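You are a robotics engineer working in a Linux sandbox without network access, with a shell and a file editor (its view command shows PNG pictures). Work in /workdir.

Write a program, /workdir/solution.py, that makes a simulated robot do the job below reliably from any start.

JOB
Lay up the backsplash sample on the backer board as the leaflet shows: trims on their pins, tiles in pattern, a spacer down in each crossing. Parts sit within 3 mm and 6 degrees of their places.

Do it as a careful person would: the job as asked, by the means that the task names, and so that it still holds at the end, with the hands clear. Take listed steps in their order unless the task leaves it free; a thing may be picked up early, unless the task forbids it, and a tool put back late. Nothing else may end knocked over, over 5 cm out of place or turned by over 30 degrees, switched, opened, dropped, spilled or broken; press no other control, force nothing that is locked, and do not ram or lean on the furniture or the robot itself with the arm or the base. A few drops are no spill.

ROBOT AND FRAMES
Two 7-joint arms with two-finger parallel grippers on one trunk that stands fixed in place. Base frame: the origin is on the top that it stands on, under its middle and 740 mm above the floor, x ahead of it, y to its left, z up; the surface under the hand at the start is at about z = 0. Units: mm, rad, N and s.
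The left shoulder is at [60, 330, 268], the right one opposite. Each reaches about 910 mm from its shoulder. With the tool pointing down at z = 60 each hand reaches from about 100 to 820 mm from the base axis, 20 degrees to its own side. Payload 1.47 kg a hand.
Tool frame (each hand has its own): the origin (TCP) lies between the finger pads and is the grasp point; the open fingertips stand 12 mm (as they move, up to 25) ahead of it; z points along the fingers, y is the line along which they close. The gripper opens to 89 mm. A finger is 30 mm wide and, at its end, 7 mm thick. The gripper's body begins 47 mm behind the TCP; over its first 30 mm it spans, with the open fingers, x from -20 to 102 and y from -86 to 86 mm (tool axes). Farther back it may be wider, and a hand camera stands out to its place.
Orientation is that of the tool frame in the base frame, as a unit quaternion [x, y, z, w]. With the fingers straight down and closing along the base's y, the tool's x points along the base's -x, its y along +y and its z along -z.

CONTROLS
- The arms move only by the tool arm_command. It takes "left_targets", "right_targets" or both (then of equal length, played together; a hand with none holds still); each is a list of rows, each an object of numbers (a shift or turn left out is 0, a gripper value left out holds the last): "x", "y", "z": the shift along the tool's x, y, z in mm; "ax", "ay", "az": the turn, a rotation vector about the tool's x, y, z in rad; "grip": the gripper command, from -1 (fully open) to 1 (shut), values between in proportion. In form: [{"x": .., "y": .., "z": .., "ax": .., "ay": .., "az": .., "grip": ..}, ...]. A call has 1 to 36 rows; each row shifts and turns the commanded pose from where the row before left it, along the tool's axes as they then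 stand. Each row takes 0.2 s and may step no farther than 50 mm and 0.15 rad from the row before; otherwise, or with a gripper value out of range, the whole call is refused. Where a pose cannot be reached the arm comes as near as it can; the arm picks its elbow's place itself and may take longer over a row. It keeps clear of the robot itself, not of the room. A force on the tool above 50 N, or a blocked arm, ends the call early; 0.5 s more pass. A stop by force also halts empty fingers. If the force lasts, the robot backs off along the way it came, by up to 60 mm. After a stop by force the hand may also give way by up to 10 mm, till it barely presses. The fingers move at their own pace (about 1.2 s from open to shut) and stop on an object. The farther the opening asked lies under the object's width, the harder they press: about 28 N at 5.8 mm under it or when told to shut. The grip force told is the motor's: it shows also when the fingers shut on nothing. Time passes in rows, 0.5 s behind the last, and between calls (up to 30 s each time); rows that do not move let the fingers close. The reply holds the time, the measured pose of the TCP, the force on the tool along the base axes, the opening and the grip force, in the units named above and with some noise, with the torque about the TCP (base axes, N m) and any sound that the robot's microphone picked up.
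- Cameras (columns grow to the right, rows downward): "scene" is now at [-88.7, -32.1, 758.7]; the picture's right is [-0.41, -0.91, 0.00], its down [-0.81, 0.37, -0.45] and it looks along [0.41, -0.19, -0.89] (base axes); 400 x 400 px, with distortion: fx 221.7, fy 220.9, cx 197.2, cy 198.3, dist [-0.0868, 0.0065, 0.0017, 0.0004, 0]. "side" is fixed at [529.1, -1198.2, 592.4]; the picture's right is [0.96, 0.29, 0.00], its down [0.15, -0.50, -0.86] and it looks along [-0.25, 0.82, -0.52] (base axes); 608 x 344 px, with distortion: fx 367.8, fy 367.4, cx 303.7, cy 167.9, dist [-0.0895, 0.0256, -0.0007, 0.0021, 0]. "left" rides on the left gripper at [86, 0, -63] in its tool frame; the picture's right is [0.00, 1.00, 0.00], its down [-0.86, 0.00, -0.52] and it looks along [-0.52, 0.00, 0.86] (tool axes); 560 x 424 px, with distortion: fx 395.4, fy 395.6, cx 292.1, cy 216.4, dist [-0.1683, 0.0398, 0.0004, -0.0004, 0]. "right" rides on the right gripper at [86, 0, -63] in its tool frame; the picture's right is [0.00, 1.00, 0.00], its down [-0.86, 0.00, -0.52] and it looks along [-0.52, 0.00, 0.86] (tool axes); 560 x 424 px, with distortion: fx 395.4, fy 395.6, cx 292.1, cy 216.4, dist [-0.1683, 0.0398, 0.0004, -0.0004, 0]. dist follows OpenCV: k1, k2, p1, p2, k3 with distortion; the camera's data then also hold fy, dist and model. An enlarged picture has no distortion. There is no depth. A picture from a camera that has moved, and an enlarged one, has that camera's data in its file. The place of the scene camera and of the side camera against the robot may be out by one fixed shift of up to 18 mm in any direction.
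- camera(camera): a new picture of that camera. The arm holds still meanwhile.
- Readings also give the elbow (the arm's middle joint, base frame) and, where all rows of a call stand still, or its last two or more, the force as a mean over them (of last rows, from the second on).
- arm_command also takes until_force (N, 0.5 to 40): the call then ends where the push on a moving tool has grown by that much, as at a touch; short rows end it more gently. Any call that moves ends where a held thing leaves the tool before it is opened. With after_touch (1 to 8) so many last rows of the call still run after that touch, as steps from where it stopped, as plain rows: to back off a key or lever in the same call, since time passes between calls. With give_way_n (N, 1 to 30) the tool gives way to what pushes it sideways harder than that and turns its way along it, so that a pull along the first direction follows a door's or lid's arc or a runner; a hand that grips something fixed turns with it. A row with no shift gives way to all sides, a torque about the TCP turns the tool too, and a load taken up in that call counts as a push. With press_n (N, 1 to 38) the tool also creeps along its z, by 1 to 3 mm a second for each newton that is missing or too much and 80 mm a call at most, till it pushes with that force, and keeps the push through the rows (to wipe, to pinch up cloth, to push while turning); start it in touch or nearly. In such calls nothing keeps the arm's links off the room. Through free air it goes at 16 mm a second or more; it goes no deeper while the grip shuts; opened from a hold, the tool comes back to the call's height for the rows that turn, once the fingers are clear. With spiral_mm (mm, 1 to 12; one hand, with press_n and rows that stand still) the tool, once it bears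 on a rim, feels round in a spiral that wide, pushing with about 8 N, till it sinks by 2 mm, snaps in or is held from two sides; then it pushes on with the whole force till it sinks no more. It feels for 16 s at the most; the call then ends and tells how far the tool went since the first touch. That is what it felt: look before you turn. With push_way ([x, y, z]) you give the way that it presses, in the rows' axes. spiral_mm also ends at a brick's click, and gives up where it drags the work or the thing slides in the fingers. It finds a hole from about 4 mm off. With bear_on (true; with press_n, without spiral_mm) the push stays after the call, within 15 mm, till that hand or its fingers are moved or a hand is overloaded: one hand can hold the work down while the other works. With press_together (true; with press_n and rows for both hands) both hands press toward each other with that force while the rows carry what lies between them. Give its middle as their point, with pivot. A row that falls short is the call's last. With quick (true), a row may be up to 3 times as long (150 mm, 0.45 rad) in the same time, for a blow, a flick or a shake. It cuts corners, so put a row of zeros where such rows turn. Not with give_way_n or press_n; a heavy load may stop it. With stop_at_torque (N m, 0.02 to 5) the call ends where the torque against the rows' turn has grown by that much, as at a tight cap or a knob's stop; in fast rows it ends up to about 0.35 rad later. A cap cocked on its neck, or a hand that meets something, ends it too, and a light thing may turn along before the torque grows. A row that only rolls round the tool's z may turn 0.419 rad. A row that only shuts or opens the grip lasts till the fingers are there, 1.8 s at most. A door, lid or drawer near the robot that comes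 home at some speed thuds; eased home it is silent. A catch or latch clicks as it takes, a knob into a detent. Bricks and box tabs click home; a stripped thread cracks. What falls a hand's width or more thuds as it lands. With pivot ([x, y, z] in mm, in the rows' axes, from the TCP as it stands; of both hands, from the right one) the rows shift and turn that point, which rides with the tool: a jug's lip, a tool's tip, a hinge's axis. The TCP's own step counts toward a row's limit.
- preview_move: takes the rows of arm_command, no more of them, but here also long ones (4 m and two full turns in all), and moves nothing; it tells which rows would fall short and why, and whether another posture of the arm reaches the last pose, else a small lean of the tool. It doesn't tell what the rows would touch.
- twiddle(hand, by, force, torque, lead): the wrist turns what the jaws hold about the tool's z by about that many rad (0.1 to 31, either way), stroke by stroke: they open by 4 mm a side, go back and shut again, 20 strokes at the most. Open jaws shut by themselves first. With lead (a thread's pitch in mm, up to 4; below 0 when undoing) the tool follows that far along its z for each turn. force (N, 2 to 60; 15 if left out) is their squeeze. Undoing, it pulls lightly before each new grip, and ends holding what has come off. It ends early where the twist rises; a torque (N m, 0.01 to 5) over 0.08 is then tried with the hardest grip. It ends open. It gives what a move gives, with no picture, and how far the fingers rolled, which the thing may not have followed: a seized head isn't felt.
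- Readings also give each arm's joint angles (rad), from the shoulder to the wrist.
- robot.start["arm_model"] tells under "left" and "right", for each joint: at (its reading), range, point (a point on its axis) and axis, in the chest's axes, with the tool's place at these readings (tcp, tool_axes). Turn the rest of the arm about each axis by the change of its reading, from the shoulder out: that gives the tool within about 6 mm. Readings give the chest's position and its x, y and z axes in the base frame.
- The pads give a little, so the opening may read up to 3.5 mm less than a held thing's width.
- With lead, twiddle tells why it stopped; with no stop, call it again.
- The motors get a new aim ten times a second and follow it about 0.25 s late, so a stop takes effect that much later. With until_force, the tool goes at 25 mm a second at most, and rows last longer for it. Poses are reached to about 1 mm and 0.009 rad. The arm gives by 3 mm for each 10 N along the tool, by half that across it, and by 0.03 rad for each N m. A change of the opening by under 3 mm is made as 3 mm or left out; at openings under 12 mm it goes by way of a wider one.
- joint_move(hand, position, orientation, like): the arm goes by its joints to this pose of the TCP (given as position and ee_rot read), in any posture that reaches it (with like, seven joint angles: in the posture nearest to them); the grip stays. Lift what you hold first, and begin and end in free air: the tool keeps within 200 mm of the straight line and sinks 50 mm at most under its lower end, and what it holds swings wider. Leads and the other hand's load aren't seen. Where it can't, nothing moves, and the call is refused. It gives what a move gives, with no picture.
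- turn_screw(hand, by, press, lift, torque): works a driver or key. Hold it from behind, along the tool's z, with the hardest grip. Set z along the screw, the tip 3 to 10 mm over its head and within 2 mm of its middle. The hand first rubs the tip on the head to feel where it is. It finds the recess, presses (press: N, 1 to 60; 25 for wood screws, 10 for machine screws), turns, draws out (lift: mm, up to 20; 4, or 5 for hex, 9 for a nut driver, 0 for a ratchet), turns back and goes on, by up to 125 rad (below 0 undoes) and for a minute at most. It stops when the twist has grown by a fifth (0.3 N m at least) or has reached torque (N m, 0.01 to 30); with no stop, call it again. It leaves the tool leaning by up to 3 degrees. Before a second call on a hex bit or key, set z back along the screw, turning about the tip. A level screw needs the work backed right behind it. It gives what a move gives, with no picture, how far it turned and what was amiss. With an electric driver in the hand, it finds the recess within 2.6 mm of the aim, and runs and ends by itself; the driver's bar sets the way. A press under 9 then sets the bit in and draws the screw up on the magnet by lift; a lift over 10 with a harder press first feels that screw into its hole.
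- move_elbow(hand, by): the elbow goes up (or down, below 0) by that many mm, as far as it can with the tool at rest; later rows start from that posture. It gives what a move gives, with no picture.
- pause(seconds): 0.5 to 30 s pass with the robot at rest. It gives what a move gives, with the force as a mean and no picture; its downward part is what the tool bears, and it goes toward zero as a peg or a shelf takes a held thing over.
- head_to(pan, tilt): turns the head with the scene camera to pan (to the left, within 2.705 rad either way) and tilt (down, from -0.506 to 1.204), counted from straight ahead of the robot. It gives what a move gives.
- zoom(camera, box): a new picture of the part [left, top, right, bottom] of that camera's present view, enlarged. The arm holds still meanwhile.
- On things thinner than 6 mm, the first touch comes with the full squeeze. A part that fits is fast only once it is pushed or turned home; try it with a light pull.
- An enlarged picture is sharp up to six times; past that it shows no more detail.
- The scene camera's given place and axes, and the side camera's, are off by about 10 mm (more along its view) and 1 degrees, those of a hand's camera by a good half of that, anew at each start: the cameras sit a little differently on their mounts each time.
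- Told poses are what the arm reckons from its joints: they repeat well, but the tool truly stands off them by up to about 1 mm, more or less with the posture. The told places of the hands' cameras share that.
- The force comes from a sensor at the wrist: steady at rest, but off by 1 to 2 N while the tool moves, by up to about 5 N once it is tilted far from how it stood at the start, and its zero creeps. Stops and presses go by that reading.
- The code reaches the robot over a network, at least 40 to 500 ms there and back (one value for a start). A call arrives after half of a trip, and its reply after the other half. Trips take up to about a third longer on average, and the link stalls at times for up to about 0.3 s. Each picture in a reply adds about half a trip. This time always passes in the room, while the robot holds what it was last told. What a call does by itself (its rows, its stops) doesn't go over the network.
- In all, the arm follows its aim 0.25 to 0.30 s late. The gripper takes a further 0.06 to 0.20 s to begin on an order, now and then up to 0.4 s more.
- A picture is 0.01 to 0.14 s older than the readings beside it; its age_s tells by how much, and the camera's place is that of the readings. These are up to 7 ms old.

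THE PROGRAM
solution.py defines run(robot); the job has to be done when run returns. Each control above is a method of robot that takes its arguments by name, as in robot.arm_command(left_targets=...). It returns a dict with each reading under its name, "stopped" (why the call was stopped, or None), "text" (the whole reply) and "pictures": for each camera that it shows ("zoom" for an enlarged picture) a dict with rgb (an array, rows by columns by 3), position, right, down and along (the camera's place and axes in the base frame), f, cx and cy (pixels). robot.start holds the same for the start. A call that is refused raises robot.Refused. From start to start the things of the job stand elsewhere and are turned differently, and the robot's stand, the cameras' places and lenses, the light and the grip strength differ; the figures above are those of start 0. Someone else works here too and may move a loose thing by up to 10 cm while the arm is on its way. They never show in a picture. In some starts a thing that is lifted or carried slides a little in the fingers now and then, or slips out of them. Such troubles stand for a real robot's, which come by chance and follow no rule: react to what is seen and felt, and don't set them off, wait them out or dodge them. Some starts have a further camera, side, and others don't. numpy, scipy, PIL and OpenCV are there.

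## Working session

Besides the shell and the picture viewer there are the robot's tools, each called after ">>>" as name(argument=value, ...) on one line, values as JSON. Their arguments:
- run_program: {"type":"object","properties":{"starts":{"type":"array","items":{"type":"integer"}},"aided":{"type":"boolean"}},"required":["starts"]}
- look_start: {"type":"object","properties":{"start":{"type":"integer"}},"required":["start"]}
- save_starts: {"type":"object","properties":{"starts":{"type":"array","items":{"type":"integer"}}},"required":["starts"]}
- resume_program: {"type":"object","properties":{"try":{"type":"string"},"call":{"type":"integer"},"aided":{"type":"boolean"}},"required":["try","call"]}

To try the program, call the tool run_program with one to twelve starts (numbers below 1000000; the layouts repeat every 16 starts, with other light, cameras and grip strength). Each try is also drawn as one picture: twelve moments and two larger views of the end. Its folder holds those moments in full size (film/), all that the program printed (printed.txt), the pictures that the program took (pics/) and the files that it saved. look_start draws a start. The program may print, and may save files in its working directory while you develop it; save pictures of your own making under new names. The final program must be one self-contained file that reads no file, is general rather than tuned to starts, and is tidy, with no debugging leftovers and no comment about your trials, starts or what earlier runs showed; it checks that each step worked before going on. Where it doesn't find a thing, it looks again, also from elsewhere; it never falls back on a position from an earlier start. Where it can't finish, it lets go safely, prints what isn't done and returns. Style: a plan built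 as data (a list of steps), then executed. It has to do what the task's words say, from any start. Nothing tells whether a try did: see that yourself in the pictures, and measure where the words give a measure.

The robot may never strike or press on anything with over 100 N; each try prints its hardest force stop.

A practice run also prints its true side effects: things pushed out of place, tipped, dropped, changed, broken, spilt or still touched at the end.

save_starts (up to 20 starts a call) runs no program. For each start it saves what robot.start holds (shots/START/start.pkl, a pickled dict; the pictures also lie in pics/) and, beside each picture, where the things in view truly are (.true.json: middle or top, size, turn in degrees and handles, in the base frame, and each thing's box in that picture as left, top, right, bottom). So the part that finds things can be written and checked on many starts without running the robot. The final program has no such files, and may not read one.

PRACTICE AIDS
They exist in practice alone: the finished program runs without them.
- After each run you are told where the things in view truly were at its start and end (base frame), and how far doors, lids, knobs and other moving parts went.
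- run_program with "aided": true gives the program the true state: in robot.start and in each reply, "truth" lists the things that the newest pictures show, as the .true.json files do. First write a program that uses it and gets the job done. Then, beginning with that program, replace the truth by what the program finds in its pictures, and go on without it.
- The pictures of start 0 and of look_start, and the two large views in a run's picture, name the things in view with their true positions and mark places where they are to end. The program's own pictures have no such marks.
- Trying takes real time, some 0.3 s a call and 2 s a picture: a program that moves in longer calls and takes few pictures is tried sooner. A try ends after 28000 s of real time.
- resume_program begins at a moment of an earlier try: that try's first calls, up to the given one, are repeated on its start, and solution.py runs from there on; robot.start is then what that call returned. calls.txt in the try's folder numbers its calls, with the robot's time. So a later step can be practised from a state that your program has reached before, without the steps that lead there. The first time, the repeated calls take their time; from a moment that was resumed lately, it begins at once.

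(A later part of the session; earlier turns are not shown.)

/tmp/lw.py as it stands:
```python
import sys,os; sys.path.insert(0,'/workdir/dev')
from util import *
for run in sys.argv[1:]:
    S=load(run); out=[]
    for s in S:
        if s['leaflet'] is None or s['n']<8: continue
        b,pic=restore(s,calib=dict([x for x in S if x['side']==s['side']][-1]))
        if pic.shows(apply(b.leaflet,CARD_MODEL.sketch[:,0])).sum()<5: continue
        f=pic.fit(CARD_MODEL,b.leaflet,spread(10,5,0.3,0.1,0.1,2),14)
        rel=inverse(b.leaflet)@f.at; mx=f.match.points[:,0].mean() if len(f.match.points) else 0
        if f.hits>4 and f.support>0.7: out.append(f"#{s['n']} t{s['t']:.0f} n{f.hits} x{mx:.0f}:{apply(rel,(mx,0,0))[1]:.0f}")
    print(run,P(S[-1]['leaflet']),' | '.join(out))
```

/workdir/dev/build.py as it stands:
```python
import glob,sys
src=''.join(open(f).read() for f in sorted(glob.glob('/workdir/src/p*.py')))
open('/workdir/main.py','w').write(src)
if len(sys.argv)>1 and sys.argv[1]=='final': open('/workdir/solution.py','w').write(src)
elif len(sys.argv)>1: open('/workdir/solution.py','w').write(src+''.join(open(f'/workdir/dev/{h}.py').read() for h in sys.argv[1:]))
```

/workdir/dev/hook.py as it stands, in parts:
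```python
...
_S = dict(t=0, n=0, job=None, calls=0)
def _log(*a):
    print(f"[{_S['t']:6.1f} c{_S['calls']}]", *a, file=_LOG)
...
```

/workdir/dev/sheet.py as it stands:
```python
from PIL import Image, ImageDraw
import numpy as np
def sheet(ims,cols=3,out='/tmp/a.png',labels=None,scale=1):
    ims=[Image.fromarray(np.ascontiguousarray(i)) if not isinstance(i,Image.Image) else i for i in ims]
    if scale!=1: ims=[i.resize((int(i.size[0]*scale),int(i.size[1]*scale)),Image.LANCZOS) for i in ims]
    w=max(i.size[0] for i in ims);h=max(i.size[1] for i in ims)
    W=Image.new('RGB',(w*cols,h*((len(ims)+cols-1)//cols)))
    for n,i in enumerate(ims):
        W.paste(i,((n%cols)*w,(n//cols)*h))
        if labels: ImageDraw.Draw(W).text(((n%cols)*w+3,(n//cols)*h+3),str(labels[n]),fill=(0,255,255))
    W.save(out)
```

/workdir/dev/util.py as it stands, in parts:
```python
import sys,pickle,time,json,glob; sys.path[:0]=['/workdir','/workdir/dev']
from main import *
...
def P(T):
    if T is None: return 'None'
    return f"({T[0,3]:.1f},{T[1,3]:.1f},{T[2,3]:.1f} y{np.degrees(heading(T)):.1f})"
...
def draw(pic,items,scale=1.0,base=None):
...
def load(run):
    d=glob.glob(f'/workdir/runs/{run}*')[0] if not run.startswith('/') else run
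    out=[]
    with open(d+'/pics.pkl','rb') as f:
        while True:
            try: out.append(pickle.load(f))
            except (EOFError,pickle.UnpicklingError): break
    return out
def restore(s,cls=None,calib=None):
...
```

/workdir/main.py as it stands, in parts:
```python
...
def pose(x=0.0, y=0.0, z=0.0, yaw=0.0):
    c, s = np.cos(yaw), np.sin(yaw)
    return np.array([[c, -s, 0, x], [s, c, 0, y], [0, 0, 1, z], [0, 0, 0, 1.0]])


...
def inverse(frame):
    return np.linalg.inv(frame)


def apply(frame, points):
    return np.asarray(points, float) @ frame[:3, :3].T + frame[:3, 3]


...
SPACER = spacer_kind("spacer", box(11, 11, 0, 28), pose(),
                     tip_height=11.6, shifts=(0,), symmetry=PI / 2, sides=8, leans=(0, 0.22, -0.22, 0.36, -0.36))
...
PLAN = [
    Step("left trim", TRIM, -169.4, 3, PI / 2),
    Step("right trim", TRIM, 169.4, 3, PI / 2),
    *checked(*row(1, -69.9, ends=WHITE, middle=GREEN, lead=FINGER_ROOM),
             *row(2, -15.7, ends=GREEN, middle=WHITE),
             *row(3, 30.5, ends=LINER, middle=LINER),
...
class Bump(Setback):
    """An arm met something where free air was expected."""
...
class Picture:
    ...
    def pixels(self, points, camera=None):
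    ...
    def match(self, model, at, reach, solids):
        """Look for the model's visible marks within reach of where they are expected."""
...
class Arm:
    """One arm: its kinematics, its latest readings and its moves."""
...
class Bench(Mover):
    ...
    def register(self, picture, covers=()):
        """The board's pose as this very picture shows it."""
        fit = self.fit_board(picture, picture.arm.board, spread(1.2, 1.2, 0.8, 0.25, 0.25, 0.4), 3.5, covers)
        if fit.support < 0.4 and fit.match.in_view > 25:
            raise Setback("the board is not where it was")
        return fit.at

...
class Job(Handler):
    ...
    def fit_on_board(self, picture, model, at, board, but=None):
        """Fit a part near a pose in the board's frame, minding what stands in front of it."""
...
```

View /tmp/v.png

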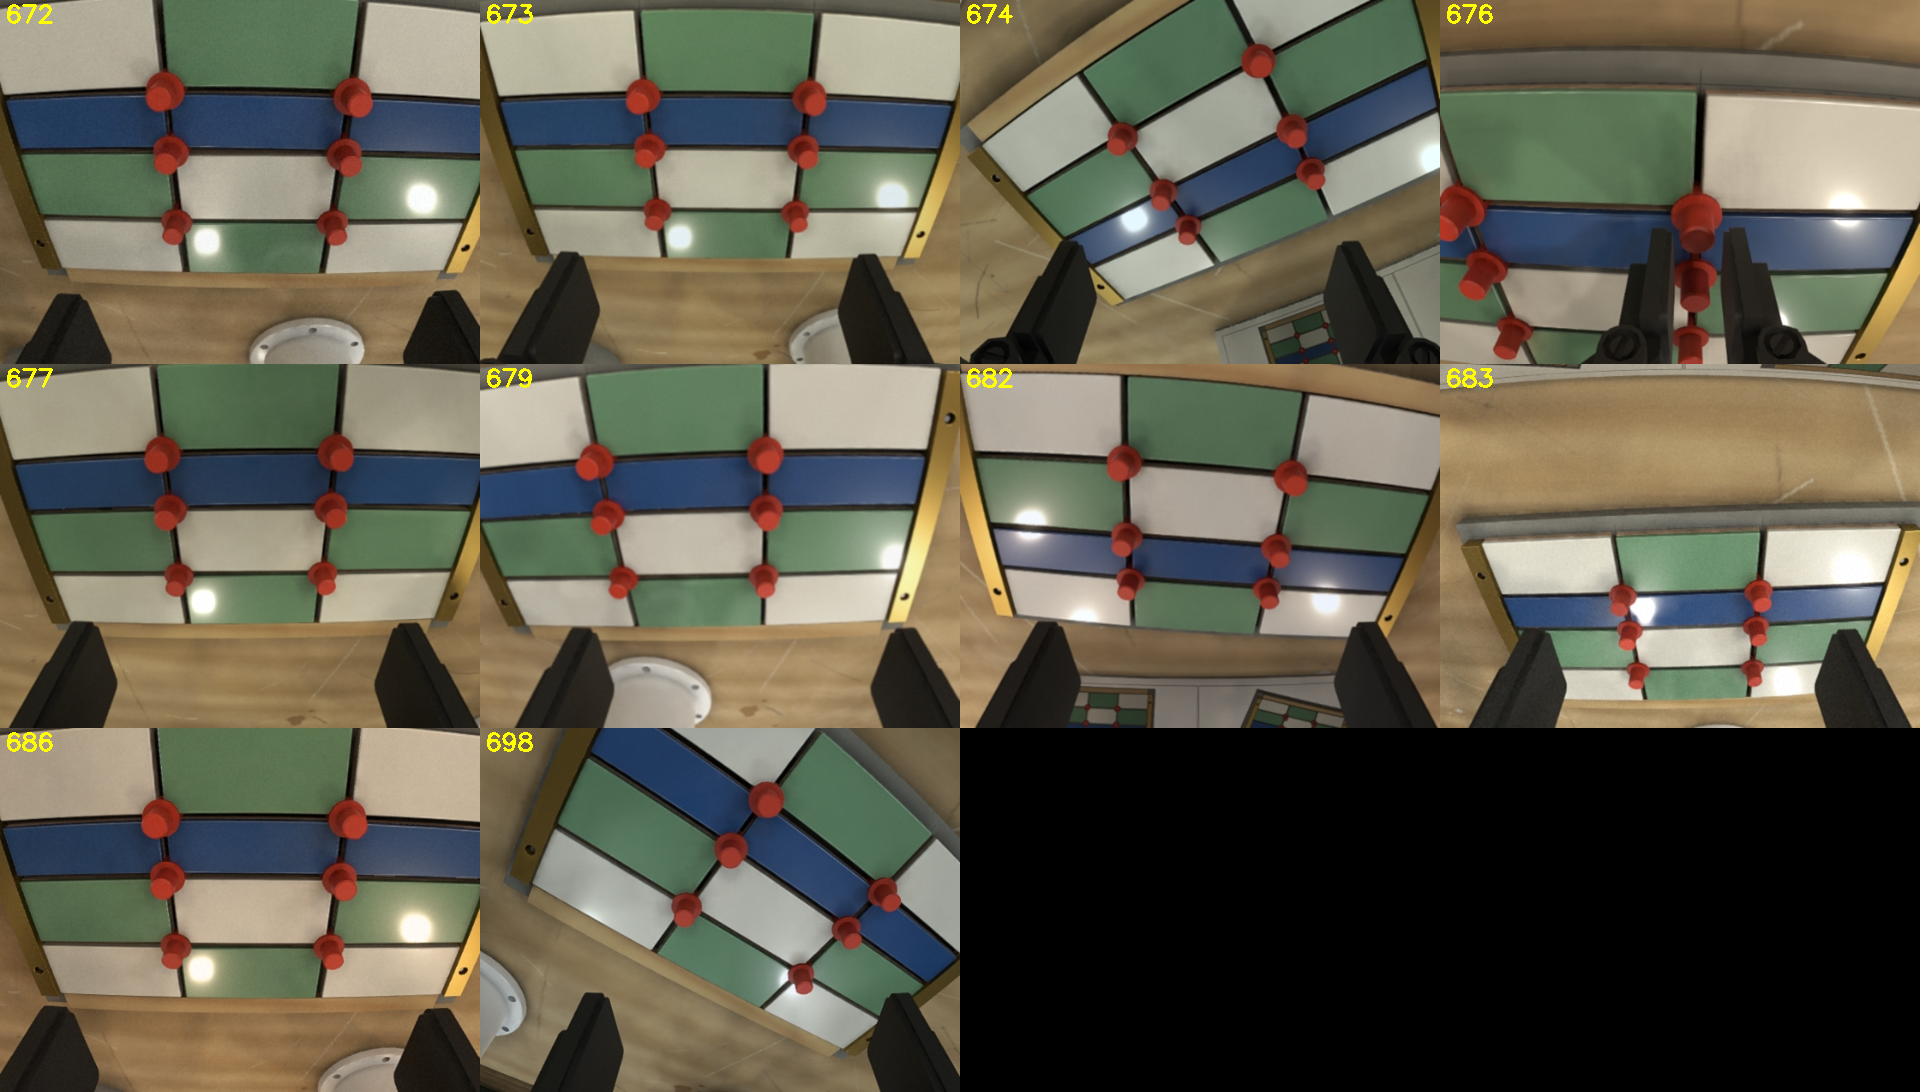

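```bash
cd /workdir && grep -a "=====.*spacer" runs/044_start673/log.txt | cut -c1-140; V=1 W=200 dev/L 044_start686 170 200 | head -20; export OMP_NUM_THREADS=1; python3 /tmp/lw.py 044_start679 044_start682| fold -w 220 | head -20
```

```text
[ 932.4 c643] lay ===== left spacer over row 1: (-54.1,-42.2,12.0 y1.2) misfit 0.47 [cpu 1.84]
[ 959.1 c662] lay ===== right spacer over row 1: (54.5,-43.2,12.0 y-0.1) misfit 0.38 [cpu 1.44]
[ 985.9 c683] lay ===== left spacer over row 2: (-53.4,13.2,12.0 y-0.5) misfit 1.19 [cpu 1.40]
[1013.0 c704] lay ===== right spacer over row 2: (54.4,11.5,12.0 y1.3) misfit 0.51 [cpu 1.10]
[1051.3 c730] lay ===== left spacer over row 3: (-54.4,49.6,12.0 y-5.5) misfit 2.21 [cpu 1.05]
[1076.7 c749] lay ===== right spacer over row 3: (54.5,50.1,12.0 y-0.0) misfit 0.48 [cpu 0.84]
[ 173.3 c71] . joint r 0 (370.2,-30.0,393.3 y14.8) w 88.9 F [-0.2, -0.3, 0.5] dq 0.03 
[ 175.6 c72] . joint r 0 (60.6,-99.7,314.8 y90.2) w 88.9 F [0.4, -0.2, 0.7] dq 0.04 
[ 175.6 c72] enter 241 routes -> right cost -11.5 (61.1,-100.5,315.0 y90.0)
[ 175.6 c73] picture #21 right
[ 175.6 c73] note #21 green:3 white:5 blue :3 trim:2 space:6
[ 179.9 c74] . joint r 0 (254.1,-144.8,346.0 y43.9) w 88.9 F [0.1, -0.1, 0.3] dq 0.00 
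[ 182.1 c75] . joint r 0 (369.3,-344.4,371.3 y-2.2) w 88.9 F [-0.2, -0.1, 0.4] dq 0.01 
[ 185.1 c76] . joint r 0 (294.2,-595.9,389.2 y-48.6) w 88.9 F [0.1, -0.4, 0.3] dq 0.01 
[ 187.2 c77] . joint r 0 (24.4,-728.7,399.7 y-95.3) w 88.9 F [-0.1, 0.0, -0.1] dq 0.06 
[ 189.3 c78] . joint l 0 (372.3,706.5,368.8 y77.4) w 88.9 F [-0.1, 0.0, -0.3] dq 0.09 
[ 189.3 c78] travel FAILED left (627.1,399.5,315.0 y60.0) [-0.12 0.33 0. 1.36 0. 1.45 0.93]
[ 192.2 c79] . joint l 0 (25.7,728.6,399.5 y95.1) w 88.9 F [-0.1, 0.0, -0.1] dq 0.06 
[ 195.0 c80] . joint r 0 (537.8,-516.4,376.9 y57.5 tilt-0.1,0.7) w 88.9 F [0.0, 0.5, -0.2] dq 0.02 
[ 197.8 c81] . joint r 0 (439.6,150.6,315.4 y-149.8) w 88.9 F [0.2, -0.3, 0.4] dq 0.05 
[ 197.8 c81] enter 250 routes -> right cost -10.1 (439.6,149.5,315.0 y-150.0)
[ 197.8 c82] picture #22 right
[ 197.8 c82] note #22 green:4 white:5 blue :3 trim:2 space:6
[ 197.8 c82] survey 
 green tile (108.5,-122.5,0.0 y86.0) from 377
 white tile (300.2,49.9,0.0 y1.9) from 390
044_start679 (510.1,-387.5,-0.0 y-90.0) #8 t49 n21 x32:2 | #9 t61 n50 x-46:4 | #10 t70 n14 x-85:3 | #14 t83 n19 x-48:5 | #15 t96 n36 x-62:4 | #16 t105 n19 x40:1 | #56 t353 n18 x-198:-1 | #57 t356 n14 x-194:-1 | #111 t645
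 n5 x-200:-2 | #112 t654 n8 x-194:-2 | #113 t659 n9 x-171:-1 | #121 t704 n6 x164:-0 | #122 t706 n6 x164:-0 | #123 t707 n6 x164:-1 | #130 t756 n6 x60:-1 | #131 t757 n5 x64:-1 | #132 t760 n6 x131:-1 | #142 t822 n30 x27:0 |
 #143 t834 n24 x-85:-1 | #146 t859 n19 x-123:-2 | #147 t862 n16 x-136:-2 | #155 t909 n17 x208:-3 | #156 t911 n16 x206:-3 | #161 t957 n9 x64:-1 | #162 t958 n9 x24:-2 | #163 t962 n9 x24:-1 | #164 t966 n9 x24:-1 | #165 t971
 n9 x24:-1 | #166 t975 n9 x24:-1 | #167 t980 n9 x24:-1 | #168 t986 n12 x20:-1 | #169 t988 n40 x-12:0
044_start682 (508.3,111.8,0.1 y-89.8) #8 t48 n33 x-18:3 | #9 t63 n64 x29:-2 | #10 t69 n66 x40:2 | #11 t72 n35 x-49:5 | #12 t74 n18 x90:4 | #16 t96 n33 x164:-0 | #17 t108 n30 x-169:-0 | #43 t373 n5 x-199:-1 | #44 t377 n10
 x-192:-0 | #45 t381 n25 x153:1 | #65 t511 n11 x-209:-1 | #66 t515 n7 x-207:-0 | #82 t652 n16 x-120:3 | #83 t656 n38 x-4:5 | #84 t659 n37 x-79:3 | #93 t713 n7 x112:-0 | #95 t736 n7 x-185:0 | #96 t744 n10 x-187:0 | #100 t
759 n10 x-193:0 | #101 t771 n10 x210:-1 | #102 t775 n6 x209:-0 | #118 t901 n11 x-101:-1 | #119 t912 n10 x-76:-0 | #120 t919 n13 x-77:-0 | #121 t921 n16 x-78:-0 | #122 t925 n21 x-152:0 | #128 t1002 n5 x176:-1 | #129 t1010
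 n7 x168:-1 | #130 t1017 n16 x144:-1 | #131 t1019 n16 x144:-1 | #132 t1021 n15 x146:-1 | #133 t1023 n15 x144:-1 | #134 t1026 n6 x194:-1 | #137 t1063 n5 x52:1 | #138 t1072 n7 x40:1 | #139 t1079 n18 x8:-0 | #140 t1081 n17 
x12:0 | #141 t1084 n17 x110:0 | #142 t1095 n28 x-19:2 | #145 t1108 n5 x-32:-1 | #147 t1119 n17 x-24:-3 | #150 t1145 n18 x76:-2 | #151 t1150 n13 x48:-2 | #169 t1329 n19 x-61:3 | #170 t1341 n32 x-4:4 | #171 t1344 n34 x68:4
 | #172 t1348 n25 x-8:4
```

```bash
cd /workdir && export OMP_NUM_THREADS=1; V=1 W=200 dev/L 044_start673 1030 1096 | grep -a "in_hand\|gauge\|line_up\|feel_down\|CLOSE\|DOUBT\|picture\|pick_up" | head -40; grep -ah "=====.*spacer" runs/04[014]_*/log.txt | sed 's/.* y\(-\?[0-9.]*\)).*/\1/' | python3 -c "
import sys,numpy as np
a=np.array([float(x) for x in sys.stdin]); a=(a+45)%90-45; print(len(a),a.std().round(2),np.sort(np.abs(a))[-10:])"
```

```text
[1031.3 c715] picture #155 right
[1033.8 c719] picture #156 right
[1036.8 c720] feel_down by 28.0 short 0.9
[1038.8 c721] pick_up spacer (396.8,-403.9,0.0 y8.3) hold (-0.0,0.0,37.9 y0.0) w 13.9
[1045.2 c724] picture #157 right
[1045.2 c724] in_hand #157 hold (0.1,0.2,37.9 y-0.7) 26/29 pin14
[1045.2 c724] line_up goal (362.3,-134.8,50.2 y-0.5) from (361.7,-135.0,64.0 y-0.0)
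[1049.3 c727] feel_down by 15.0 short 3.2
[1051.3 c730] picture #158 right
[1051.3 c730] gauge #158 spacer (-54.4,49.6,12.0 y-5.5) 59/69 pin30
[1057.5 c735] picture #159 right
[1059.9 c739] picture #160 right
[1062.9 c740] feel_down by 28.0 short 0.1
[1064.9 c741] pick_up spacer (318.4,-489.4,0.0 y74.5) hold (0.0,0.0,37.1 y-0.0) w 13.9
[1071.3 c744] picture #161 right
[1071.3 c744] in_hand #161 hold (-0.9,-0.3,37.1 y-0.6) 40/43 pin28
[1071.3 c744] line_up goal (362.2,-243.8,49.9 y89.9) from (361.3,-243.5,64.5 y89.7)
[1074.7 c746] feel_down by 15.0 short 2.8
[1076.7 c749] picture #162 right
[1076.7 c749] gauge #162 spacer (54.5,50.1,12.0 y-0.0) 55/60 pin31
[1082.7 c753] picture #163 right
[1087.3 c755] picture #164 right
[1090.5 c757] picture #165 right
[1090.5 c757] doubtful_steps DOUBT [] [cpu 2.86]
177 1.07 [2.3 2.3 2.4 2.6 2.6 3.1 3.1 4.1 4.5 5.5]
```

```bash
cd /workdir && export OMP_NUM_THREADS=1; cat > /tmp/sp.py <<'E'
import sys; sys.path.insert(0,'/workdir/dev')
from util import *
S=load('044_start673'); ims=[]
for n in (158,161,162,163,164,165):
    s=[x for x in S if x['n']==n][0]; b,pic=restore(s); board=b.register(pic)
    at=pose(-54.4,49.6,12); c=pic.pixels(apply(board@at,(0,0,10))[None])[0]
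    f=b.fit_on_board(pic,SPACER.model,at,board,but=PLAN[18]); r=inverse(board)@f.at
    print(n,P(r),f.hits,f.match.in_view)
    k=6; im=draw(pic,[],k); x,y=((c+.5)*k).astype(int); im=np.pad(im,((400,400),(400,400),(0,0)))[y+100:y+700,x+100:x+700].copy()
    if im.shape[:2]!=(600,600): continue
    im=np.clip(255*(im/255.)**0.6,0,255).astype(np.uint8); cv2.putText(im,f"#{n}",(5,25),0,0.8,(255,255,0),2); ims.append(im)
while len(ims)%3: ims.append(ims[0]*0)
cv2.imwrite('/tmp/v.png',np.vstack([np.hstack(ims[k:k+3]) for k in range(0,len(ims),3)])[...,::-1])
E
python3 /tmp/sp.py
```

```text
158 (-54.5,49.5,12.0 y-1.8) 58 63
161 (-54.4,49.6,12.0 y0.0) 0 0
162 (-54.4,49.6,12.0 y0.0) 0 0
163 (-54.2,50.2,12.0 y-0.1) 27 34
164 (-54.4,49.8,12.0 y0.0) 46 50
165 (-54.3,49.8,12.0 y-0.2) 36 41
```

View /tmp/v.png

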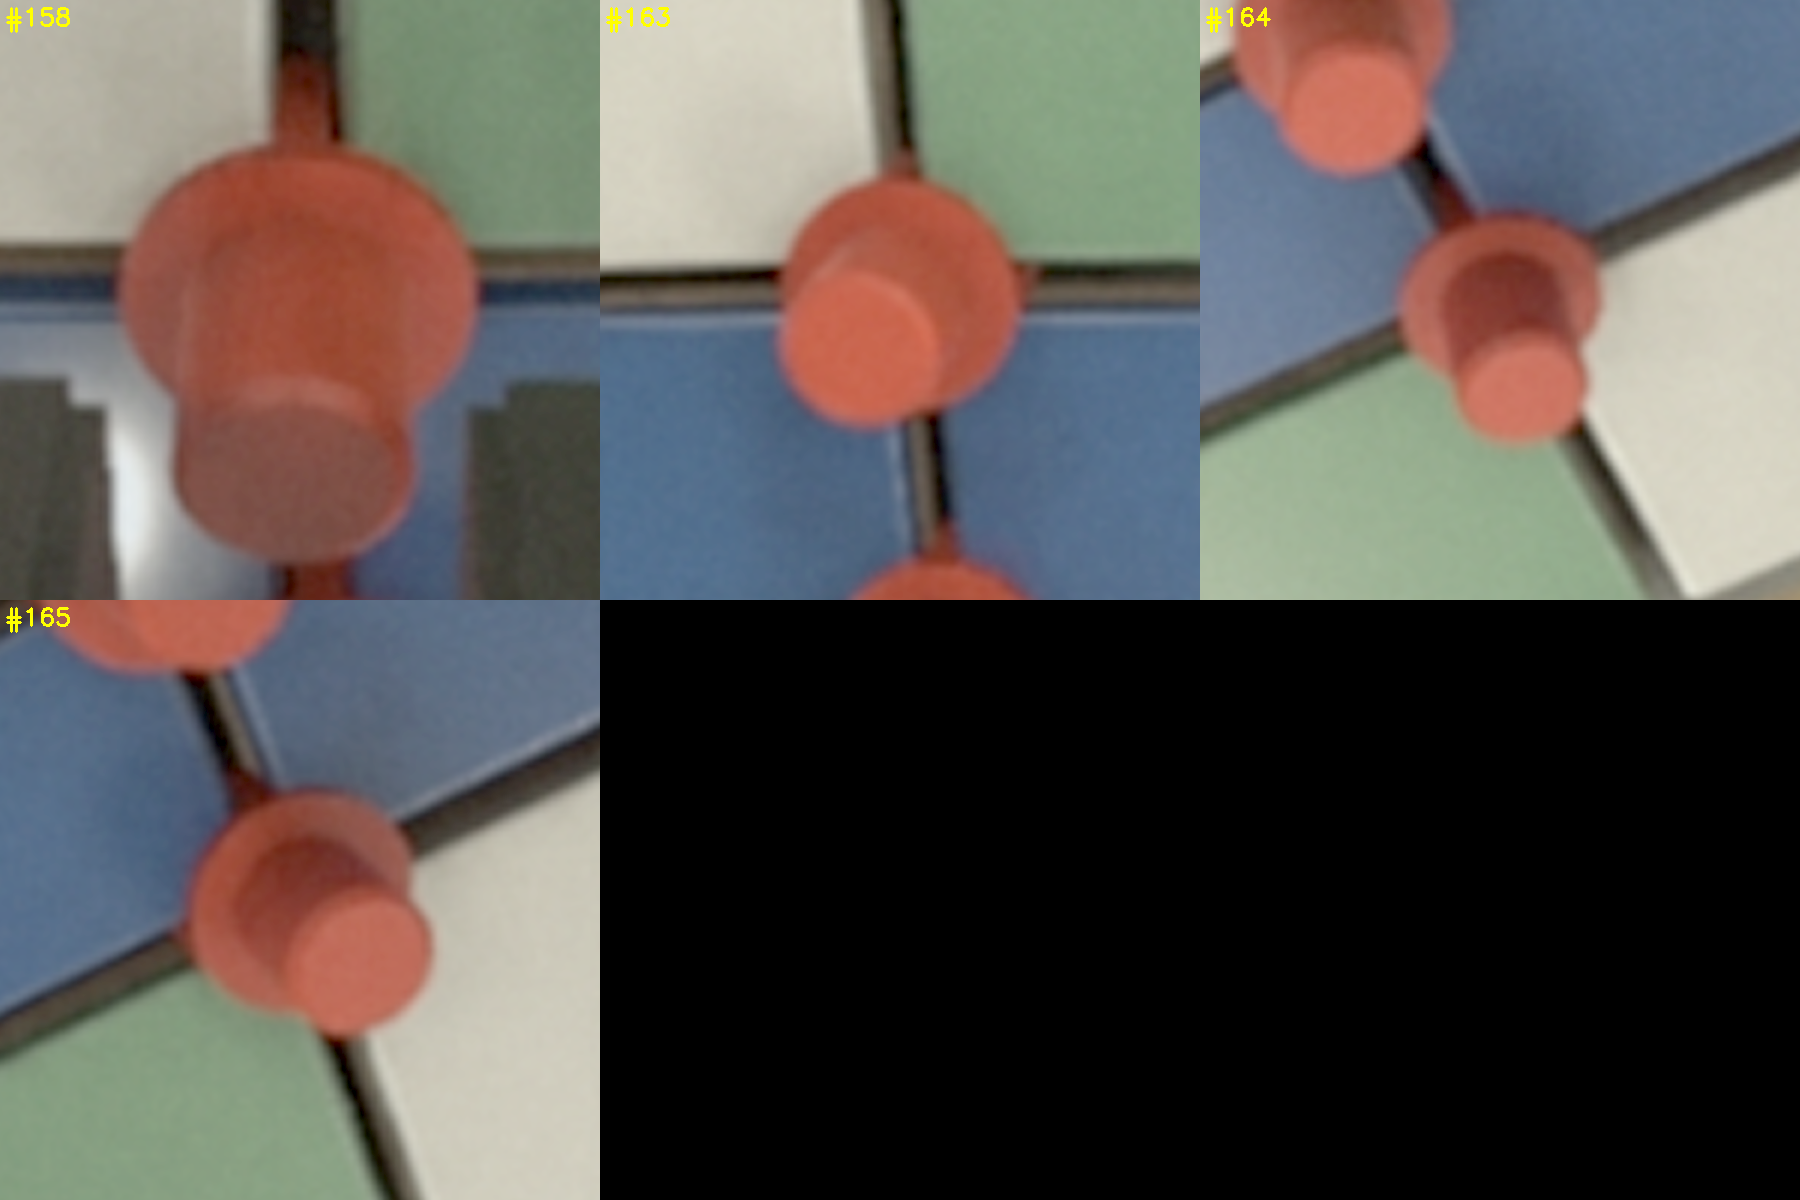

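```bash
cd /workdir && cat > dev/bump.py <<'E'


_swing = Arm.swing; _B = dict(n=0)
def _swing2(self, angles, goal):
    r = _swing(self, angles, goal)
    j = _S['job']
    if j.is_surveyed and goal[2, 3] < 150 and len(j.laid) in (0, 2) and _B['n'] <= len(j.laid):
        _B['n'] = len(j.laid) + 1; _log('INJECT bump'); raise Bump('test')
    return r
Arm.swing = _swing2
del PLAN[4:]
E
python3 dev/build.py hook job bump
```

```text
(no output)
```

>>> run_program(starts=[682,677], aided=true)

```text
start 682: the program ran to its end; ended at 479 s after 249 calls; force stops 0; side effects: none; picture: runs/045_start682/film.png
truly, at the start (base frame, mm): backer board middle [317.0, 118.0, 11.0], turned -95.0 degrees; edge trim middle [432.0, -388.0, 6.0], turned -77.0 degrees; edge trim middle [221.0, -343.0, 6.0], turned 89.0 degrees; wall tile middle [128.0, -54.0, 5.0], turned -90.0 degrees; wall tile middle [482.0, 552.0, 5.0], turned -93.0 degrees; wall tile middle [27.0, 456.0, 5.0], turned 164.0 degrees; wall tile middle [455.0, 383.0, 5.0], turned -92.0 degrees; wall tile middle [213.0, 392.0, 5.0], turned -108.0 degrees; wall tile middle [405.0, 529.0, 5.0], turned -87.0 degrees; liner tile middle [468.0, -170.0, 5.0], turned 93.0 degrees; liner tile middle [173.0, -212.0, 5.0], turned -39.0 degrees; liner tile middle [312.0, -160.0, 5.0], turned -90.0 degrees; wall tile middle [215.0, 554.0, 5.0], turned 179.0 degrees; wall tile middle [334.0, 392.0, 5.0], turned -75.0 degrees; wall tile middle [82.0, 184.0, 5.0], turned 131.0 degrees; cross spacer middle [599.0, 384.0, 14.0], turned 24.0 degrees
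truly, at the end (base frame, mm): backer board middle [317.0, 118.0, 11.0], turned -95.0 degrees; edge trim middle [335.0, 286.0, 19.0], turned -95.0 degrees; edge trim middle [306.0, -51.0, 19.0], turned 85.0 degrees; wall tile middle [257.0, 232.0, 17.0], turned -95.0 degrees; wall tile middle [482.0, 552.0, 5.0], turned -93.0 degrees; wall tile middle [27.0, 456.0, 5.0], turned 164.0 degrees; wall tile middle [455.0, 383.0, 5.0], turned -92.0 degrees; wall tile middle [213.0, 392.0, 5.0], turned -108.0 degrees; wall tile middle [405.0, 529.0, 5.0], turned -87.0 degrees; liner tile middle [468.0, -170.0, 5.0], turned 93.0 degrees; liner tile middle [173.0, -212.0, 5.0], turned -39.0 degrees; liner tile middle [312.0, -160.0, 5.0], turned -90.0 degrees; wall tile middle [215.0, 554.0, 5.0], turned 179.0 degrees; wall tile middle [334.0, 392.0, 5.0], turned -75.0 degrees; wall tile middle [239.0, 17.0, 17.0], turned -95.0 degrees; cross spacer middle [599.0, 384.0, 14.0], turned 24.0 degrees
The sample is laid up.
479.0 67 cpu 64 setbacks 4

start 677: the program ran to its end; ended at 435 s after 285 calls; force stops 0; side effects: none; picture: runs/045_start677/film.png
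truly, at the start (base frame, mm): backer board middle [422.0, -7.0, 11.0], turned -179.0 degrees; edge trim middle [38.0, -215.0, 6.0], turned -64.0 degrees; edge trim middle [-4.0, 173.0, 6.0], turned -34.0 degrees; wall tile middle [413.0, 208.0, 5.0], turned 32.0 degrees; wall tile middle [732.0, -273.0, 5.0], turned -169.0 degrees; wall tile middle [900.0, -227.0, 5.0], turned -79.0 degrees; wall tile middle [680.0, -159.0, 5.0], turned -177.0 degrees; wall tile middle [683.0, 36.0, 5.0], turned -86.0 degrees; wall tile middle [817.0, -91.0, 5.0], turned -135.0 degrees; liner tile middle [115.0, -2.0, 5.0], turned -174.0 degrees; liner tile middle [94.0, -81.0, 5.0], turned 164.0 degrees; liner tile middle [166.0, 134.0, 5.0], turned 180.0 degrees; wall tile middle [744.0, 234.0, 5.0], turned 151.0 degrees; wall tile middle [687.0, -71.0, 5.0], turned -165.0 degrees; wall tile middle [789.0, 85.0, 5.0], turned -10.0 degrees; cross spacer middle [589.0, -170.0, 14.0], turned -179.0 degrees
truly, at the end (base frame, mm): backer board middle [422.0, -7.0, 11.0], turned -179.0 degrees; edge trim middle [590.0, -8.0, 19.0], turned 1.0 degrees; edge trim middle [252.0, -13.0, 19.0], turned 1.0 degrees; wall tile middle [529.0, 64.0, 17.0], turned -179.0 degrees; wall tile middle [732.0, -273.0, 5.0], turned -169.0 degrees; wall tile middle [900.0, -227.0, 5.0], turned -79.0 degrees; wall tile middle [680.0, -159.0, 5.0], turned -177.0 degrees; wall tile middle [312.0, 60.0, 17.0], turned 1.0 degrees; wall tile middle [817.0, -91.0, 5.0], turned -135.0 degrees; liner tile middle [115.0, -2.0, 5.0], turned -174.0 degrees; liner tile middle [94.0, -81.0, 5.0], turned 164.0 degrees; liner tile middle [132.0, 76.0, 5.0], turned -177.0 degrees; wall tile middle [744.0,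 234.0, 5.0], turned 151.0 degrees; wall tile middle [687.0, -71.0, 5.0], turned -165.0 degrees; wall tile middle [789.0, 85.0, 5.0], turned -10.0 degrees; cross spacer middle [589.0, -170.0, 14.0], turned -179.0 degrees
The sample is laid up.
434.6 70 cpu 51 setbacks 5
```

```bash
cd /workdir && python3 dev/build.py final && wc -l solution.py && awk 'length>120' solution.py | head && python3 -m pyflakes solution.py 2>&1 | head; grep -n "print(" solution.py; grep -n -i "open(\|pickle\|truth\|\.save\|imwrite\|debug\|trial\|start [0-9]" solution.py | head -20
```

```text
2193 solution.py
python3.13: No module named pyflakes
277:    def footprint(self, margin, z=0.0):
1220:        return SLAB.at(self.board).distance(apply(at_height(level(part.at), 1), part.kind.footprint(-3))).min() == 0
1232:        spots = kind.footprint(-2)
1438:            underside = apply(fit.at, kind.footprint(-3))
1451:        if np.ptp(self.ground(apply(level(guess), kind.footprint(15)), solids)) > 1:
1464:        heights = self.ground(apply(level(guess), kind.footprint(-2)), self.surroundings(kind, guess)[0]).round()
1500:        face = apply(at, kind.footprint(-4, kind.height - 14 * kind.is_spacer))
1548:                self.add_to_worktop(apply(part.at, part.kind.footprint(0)))
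1562:        points = apply(part.at, part.kind.footprint(3, part.kind.height))
1767:        around = part.kind.footprint(22, 1)
1830:        rim = part.kind.footprint(-1 if norm(shift) < 40 else 4, 2)
1882:                and any(part.solid.distance(apply(other.at, other.kind.footprint(0, 5))).min() < 20 for part in parts)]
2128:            over_it = apply(part.at, step.kind.footprint(0, step.kind.height + 3))
2182:                print(f"While standing clear: {setback}.")
2190:        print(f"Stopped: {trouble}.")
2193:    print("Not done: " + "; ".join(missing) if missing else "The sample is laid up.")
```

```bash
cd /workdir && ls runs | tail -5; dev/R 045; grep -a "find_leaflet\|INJECT\|SETBACK" runs/045_*/log.txt | head -20
```

```text
044_start683
044_start686
044_start698
045_start677
045_start682
== runs/045_start677 5 drags
[ 104.3 c54] INJECT bump
[ 104.3 c54] SETBACK test
[ 139.4 c72] SETBACK the leaflet was not found
[ 195.0 c110] travel FAILED left (-2.2,173.4,101.5 y-124.2 tilt-0.0,20.1) [ 1.92 -0.6   0.1   2.93  0.    1.15 -0.17] [cpu 11.25]
[ 226.9 c123] SETBACK the trim is not where it was
[ 295.2 c169] INJECT bump
[ 295.2 c169] SETBACK test
[ 315.9 c186] SETBACK the leaflet was not found
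0.93 0.57 0.87 0.32 
== runs/045_start682 3 drags
[ 100.1 c46] INJECT bump
[ 100.1 c46] SETBACK test
[ 126.5 c63] SETBACK the leaflet was not found
[ 294.6 c133] INJECT bump
[ 294.6 c133] SETBACK test
[ 317.3 c150] SETBACK the leaflet was not found
0.80 0.62 0.28 0.95 
runs/045_start677/log.txt:[  29.4 c17] find_leaflet (16.2,217.3,0.0 y-0.9) [cpu 0.18]
runs/045_start677/log.txt:[ 104.3 c54] INJECT bump
runs/045_start677/log.txt:[ 104.3 c54] SETBACK test
runs/045_start677/log.txt:[ 139.4 c72] SETBACK the leaflet was not found
runs/045_start677/log.txt:[ 226.9 c123] SETBACK the trim is not where it was
runs/045_start677/log.txt:[ 295.2 c169] INJECT bump
runs/045_start677/log.txt:[ 295.2 c169] SETBACK test
runs/045_start677/log.txt:[ 315.9 c186] SETBACK the leaflet was not found
runs/045_start682/log.txt:[  33.5 c16] find_leaflet (-9.7,193.7,0.1 y5.0) [cpu 0.12]
runs/045_start682/log.txt:[ 100.1 c46] INJECT bump
runs/045_start682/log.txt:[ 100.1 c46] SETBACK test
runs/045_start682/log.txt:[ 126.5 c63] SETBACK the leaflet was not found
runs/045_start682/log.txt:[ 294.6 c133] INJECT bump
runs/045_start682/log.txt:[ 294.6 c133] SETBACK test
runs/045_start682/log.txt:[ 317.3 c150] SETBACK the leaflet was not found
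```

```bash
cd /workdir && grep -n "leaflet" solution.py; sed -n 2060,2193p solution.py
```

```text
3:The hand cameras find the board, the leaflet (an obstacle) and the loose parts, and are calibrated
349:# The leaflet is a card that leans back on a foot; its frame lies in the middle of its lower edge.
1194:    """Finds the board, the leaflet and the loose parts, and keeps track of them."""
1199:        self.leaflet = None
1242:        return solids if self.leaflet is None else [*solids, LEAFLET_SHAPE.at(self.leaflet)]
1378:        """Follow the board to where it has been moved, and see whether the leaflet has moved too."""
1392:        self.find_leaflet(self.active, [])
1394:    # The leaflet.
1396:    def find_leaflet(self, arm, pictures):
1414:            raise Setback("the leaflet was not found")
1415:        self.leaflet = max(fits, key=lambda entry: entry[0])[1]
1416:        self.tall = [*HEAD_POST, CARD.at(self.leaflet), CARD_FOOT.at(self.leaflet)]
1604:            if self.leaflet is None:
1606:                self.find_leaflet(arm, list(pictures))
2147:            self.find_leaflet(self.active, [])
        if step.kind is SPACER:         # the tiles hold it more closely than it can be measured
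            return max(apart(at, step.place) / 1.6, abs(turn) / 2.5)
        return max(apart(at, step.place), abs(turn))

    def is_set_down(self, step, part):
        """Whether the part lies flat on the board at the step's place, or square and straight in front of it."""
        at = inverse(self.board) @ part.at
        lead = np.clip(at[1, 3] - step.y, 0, 2 * step.lead)
        return (part.kind is step.kind and abs(at[2, 3] - BOARD_TOP) < 2 and tilt(at) < 0.02
                and self.misfit(step, pose(y=-lead) @ at) < (7 if step.lead else 3.5))

    def finish(self, step, part, picture):
        """Measure a part that is set down and bring a tile home; then it counts as laid."""
        part.at = turned_like(part.at, self.board @ step.place, step.kind.symmetry)
        at, board = self.gauge(picture, part)
        if step.lead and self.is_set_down(step, part):
            if at[1, 3] - step.y > 5:
                self.push_home(step, part, at, board)
            at = self.true_up(step, part)
        if self.misfit(step, at) > ALLOWED:
            raise Setback(f"the {step.name} is off its place")
        self.loose.remove(part)
        self.laid[step] = at

    def lay(self, step):
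        for part in self.loose:
            if self.variety < 3 and self.is_set_down(step, part):
                self.finish(step, part, self.close_view(step))
                return
        place = self.target(step)
        self.fetch(step.kind, self.board @ place)
        self.seat(step, place)
        part = Part(step.kind, self.board @ place)
        self.let_go(part)
        self.finish(step, part, self.active.picture())

    def is_screened(self, step):
        """Whether a spacer hides part of the step's tile, so that it is measured less well."""
        return any(spacer.adjoins(step) for spacer in self.laid)

    def doubtful_steps(self):
        """The steps whose parts lie poorly, or look shifted in a picture of the board and right in none."""
        self.viewpoints, doubted, cleared = [], set(), set()
        for picture in self.sweep(apply(self.board, [at[:3, 3] for at in self.laid.values()]), 170, most=4):
            board = self.register(picture)
            self.note(picture)
            for step, at in self.laid.items():
                fit = self.fit_on_board(picture, step.kind.model, at, board, but=step)
                is_screened = self.is_screened(step)
                limit = max(2.6 if is_screened else 2.2, self.misfit(step, at) + 0.7)
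                shifted = self.misfit(step, inverse(board) @ fit.at) > limit and (fit.pinning > 3 or not is_screened)
                if fit.support < 0.4 or shifted:
                    doubted.update([step] * (fit.match.in_view > 30))
                elif fit.hits > 20 and fit.pinning > 3:
                    cleared.add(step)
        poor = {step for step, at in self.laid.items()
                if step.lead and self.misfit(step, at) > 1.4 and not self.is_screened(step)}
        return (doubted - cleared) | poor

    def look_over(self, suspects=()):
        """Check what is laid and not covered, the suspects from close by.  A tile that has shifted is slid back."""
        try:
            doubtful = self.doubtful_steps()
        except Setback:
            self.refind_board()
            doubtful = self.doubtful_steps()
        for step in sorted(doubtful.union(suspects), key=PLAN.index):
            part = Part(step.kind, self.board @ self.laid[step])
            over_it = apply(part.at, step.kind.footprint(0, step.kind.height + 3))
            if all(other.solid.distance(over_it).min() > 4 for other in self.loose):
                del self.laid[step]
                self.loose.append(part)
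                self.finish(step, part, self.close_view(step))

    def empty_hand(self):
        """Let go of whatever is held, at a safe place, and lift the hand."""
        if self.still_holds():
            self.put_back()
        self.held = None
        if self.active is not None:
            self.withdraw(self.active)

    def recover(self, step, trouble):
        """After a setback: free the hand, check the board and find the part for the step again."""
        near = self.active.tool[:3, 3]
        self.empty_hand()
        if isinstance(trouble, Bump):
            self.find_leaflet(self.active, [])
        self.search([step.kind], near)
        if self.laid:
            self.look_over([laid for laid in self.laid if self.variety and step.adjoins(laid)])

    def work(self):
        """Do the first open step of the plan till none is left, trying each again after setbacks."""
        setbacks, trouble = dict.fromkeys(PLAN, 0), None
        while self.open_steps():
            step = self.open_steps()[0]
            self.variety, self.dead_ends = setbacks[step] // 2 * 2.0, []
            try:
                if not self.is_surveyed:
                    self.survey()
                elif trouble:
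                    self.recover(step, trouble)
                else:
                    self.lay(step)
                    if setbacks[step]:          # what fell may have moved or hidden other parts
                        self.search(KINDS)
                    if step.then_check:
                        self.look_over()
                    self.snags = []
                trouble = None
            except Setback as setback:
                setbacks[step] += 1
                if setbacks[step] == ATTEMPTS:
                    raise
                trouble = setback

    def stand_clear(self):
        for action in (self.empty_hand, lambda: self.active and self.park(self.active)):
            try:
                action()
            except Setback as setback:
                print(f"While standing clear: {setback}.")


def run(robot):
    job = Job(robot)
    try:
        job.work()
    except Exception as trouble:        # whatever it is, the hand has to be freed
        print(f"Stopped: {trouble}.")
    job.stand_clear()
    missing = [step.name for step in job.open_steps()]
    print("Not done: " + "; ".join(missing) if missing else "The sample is laid up.")
```

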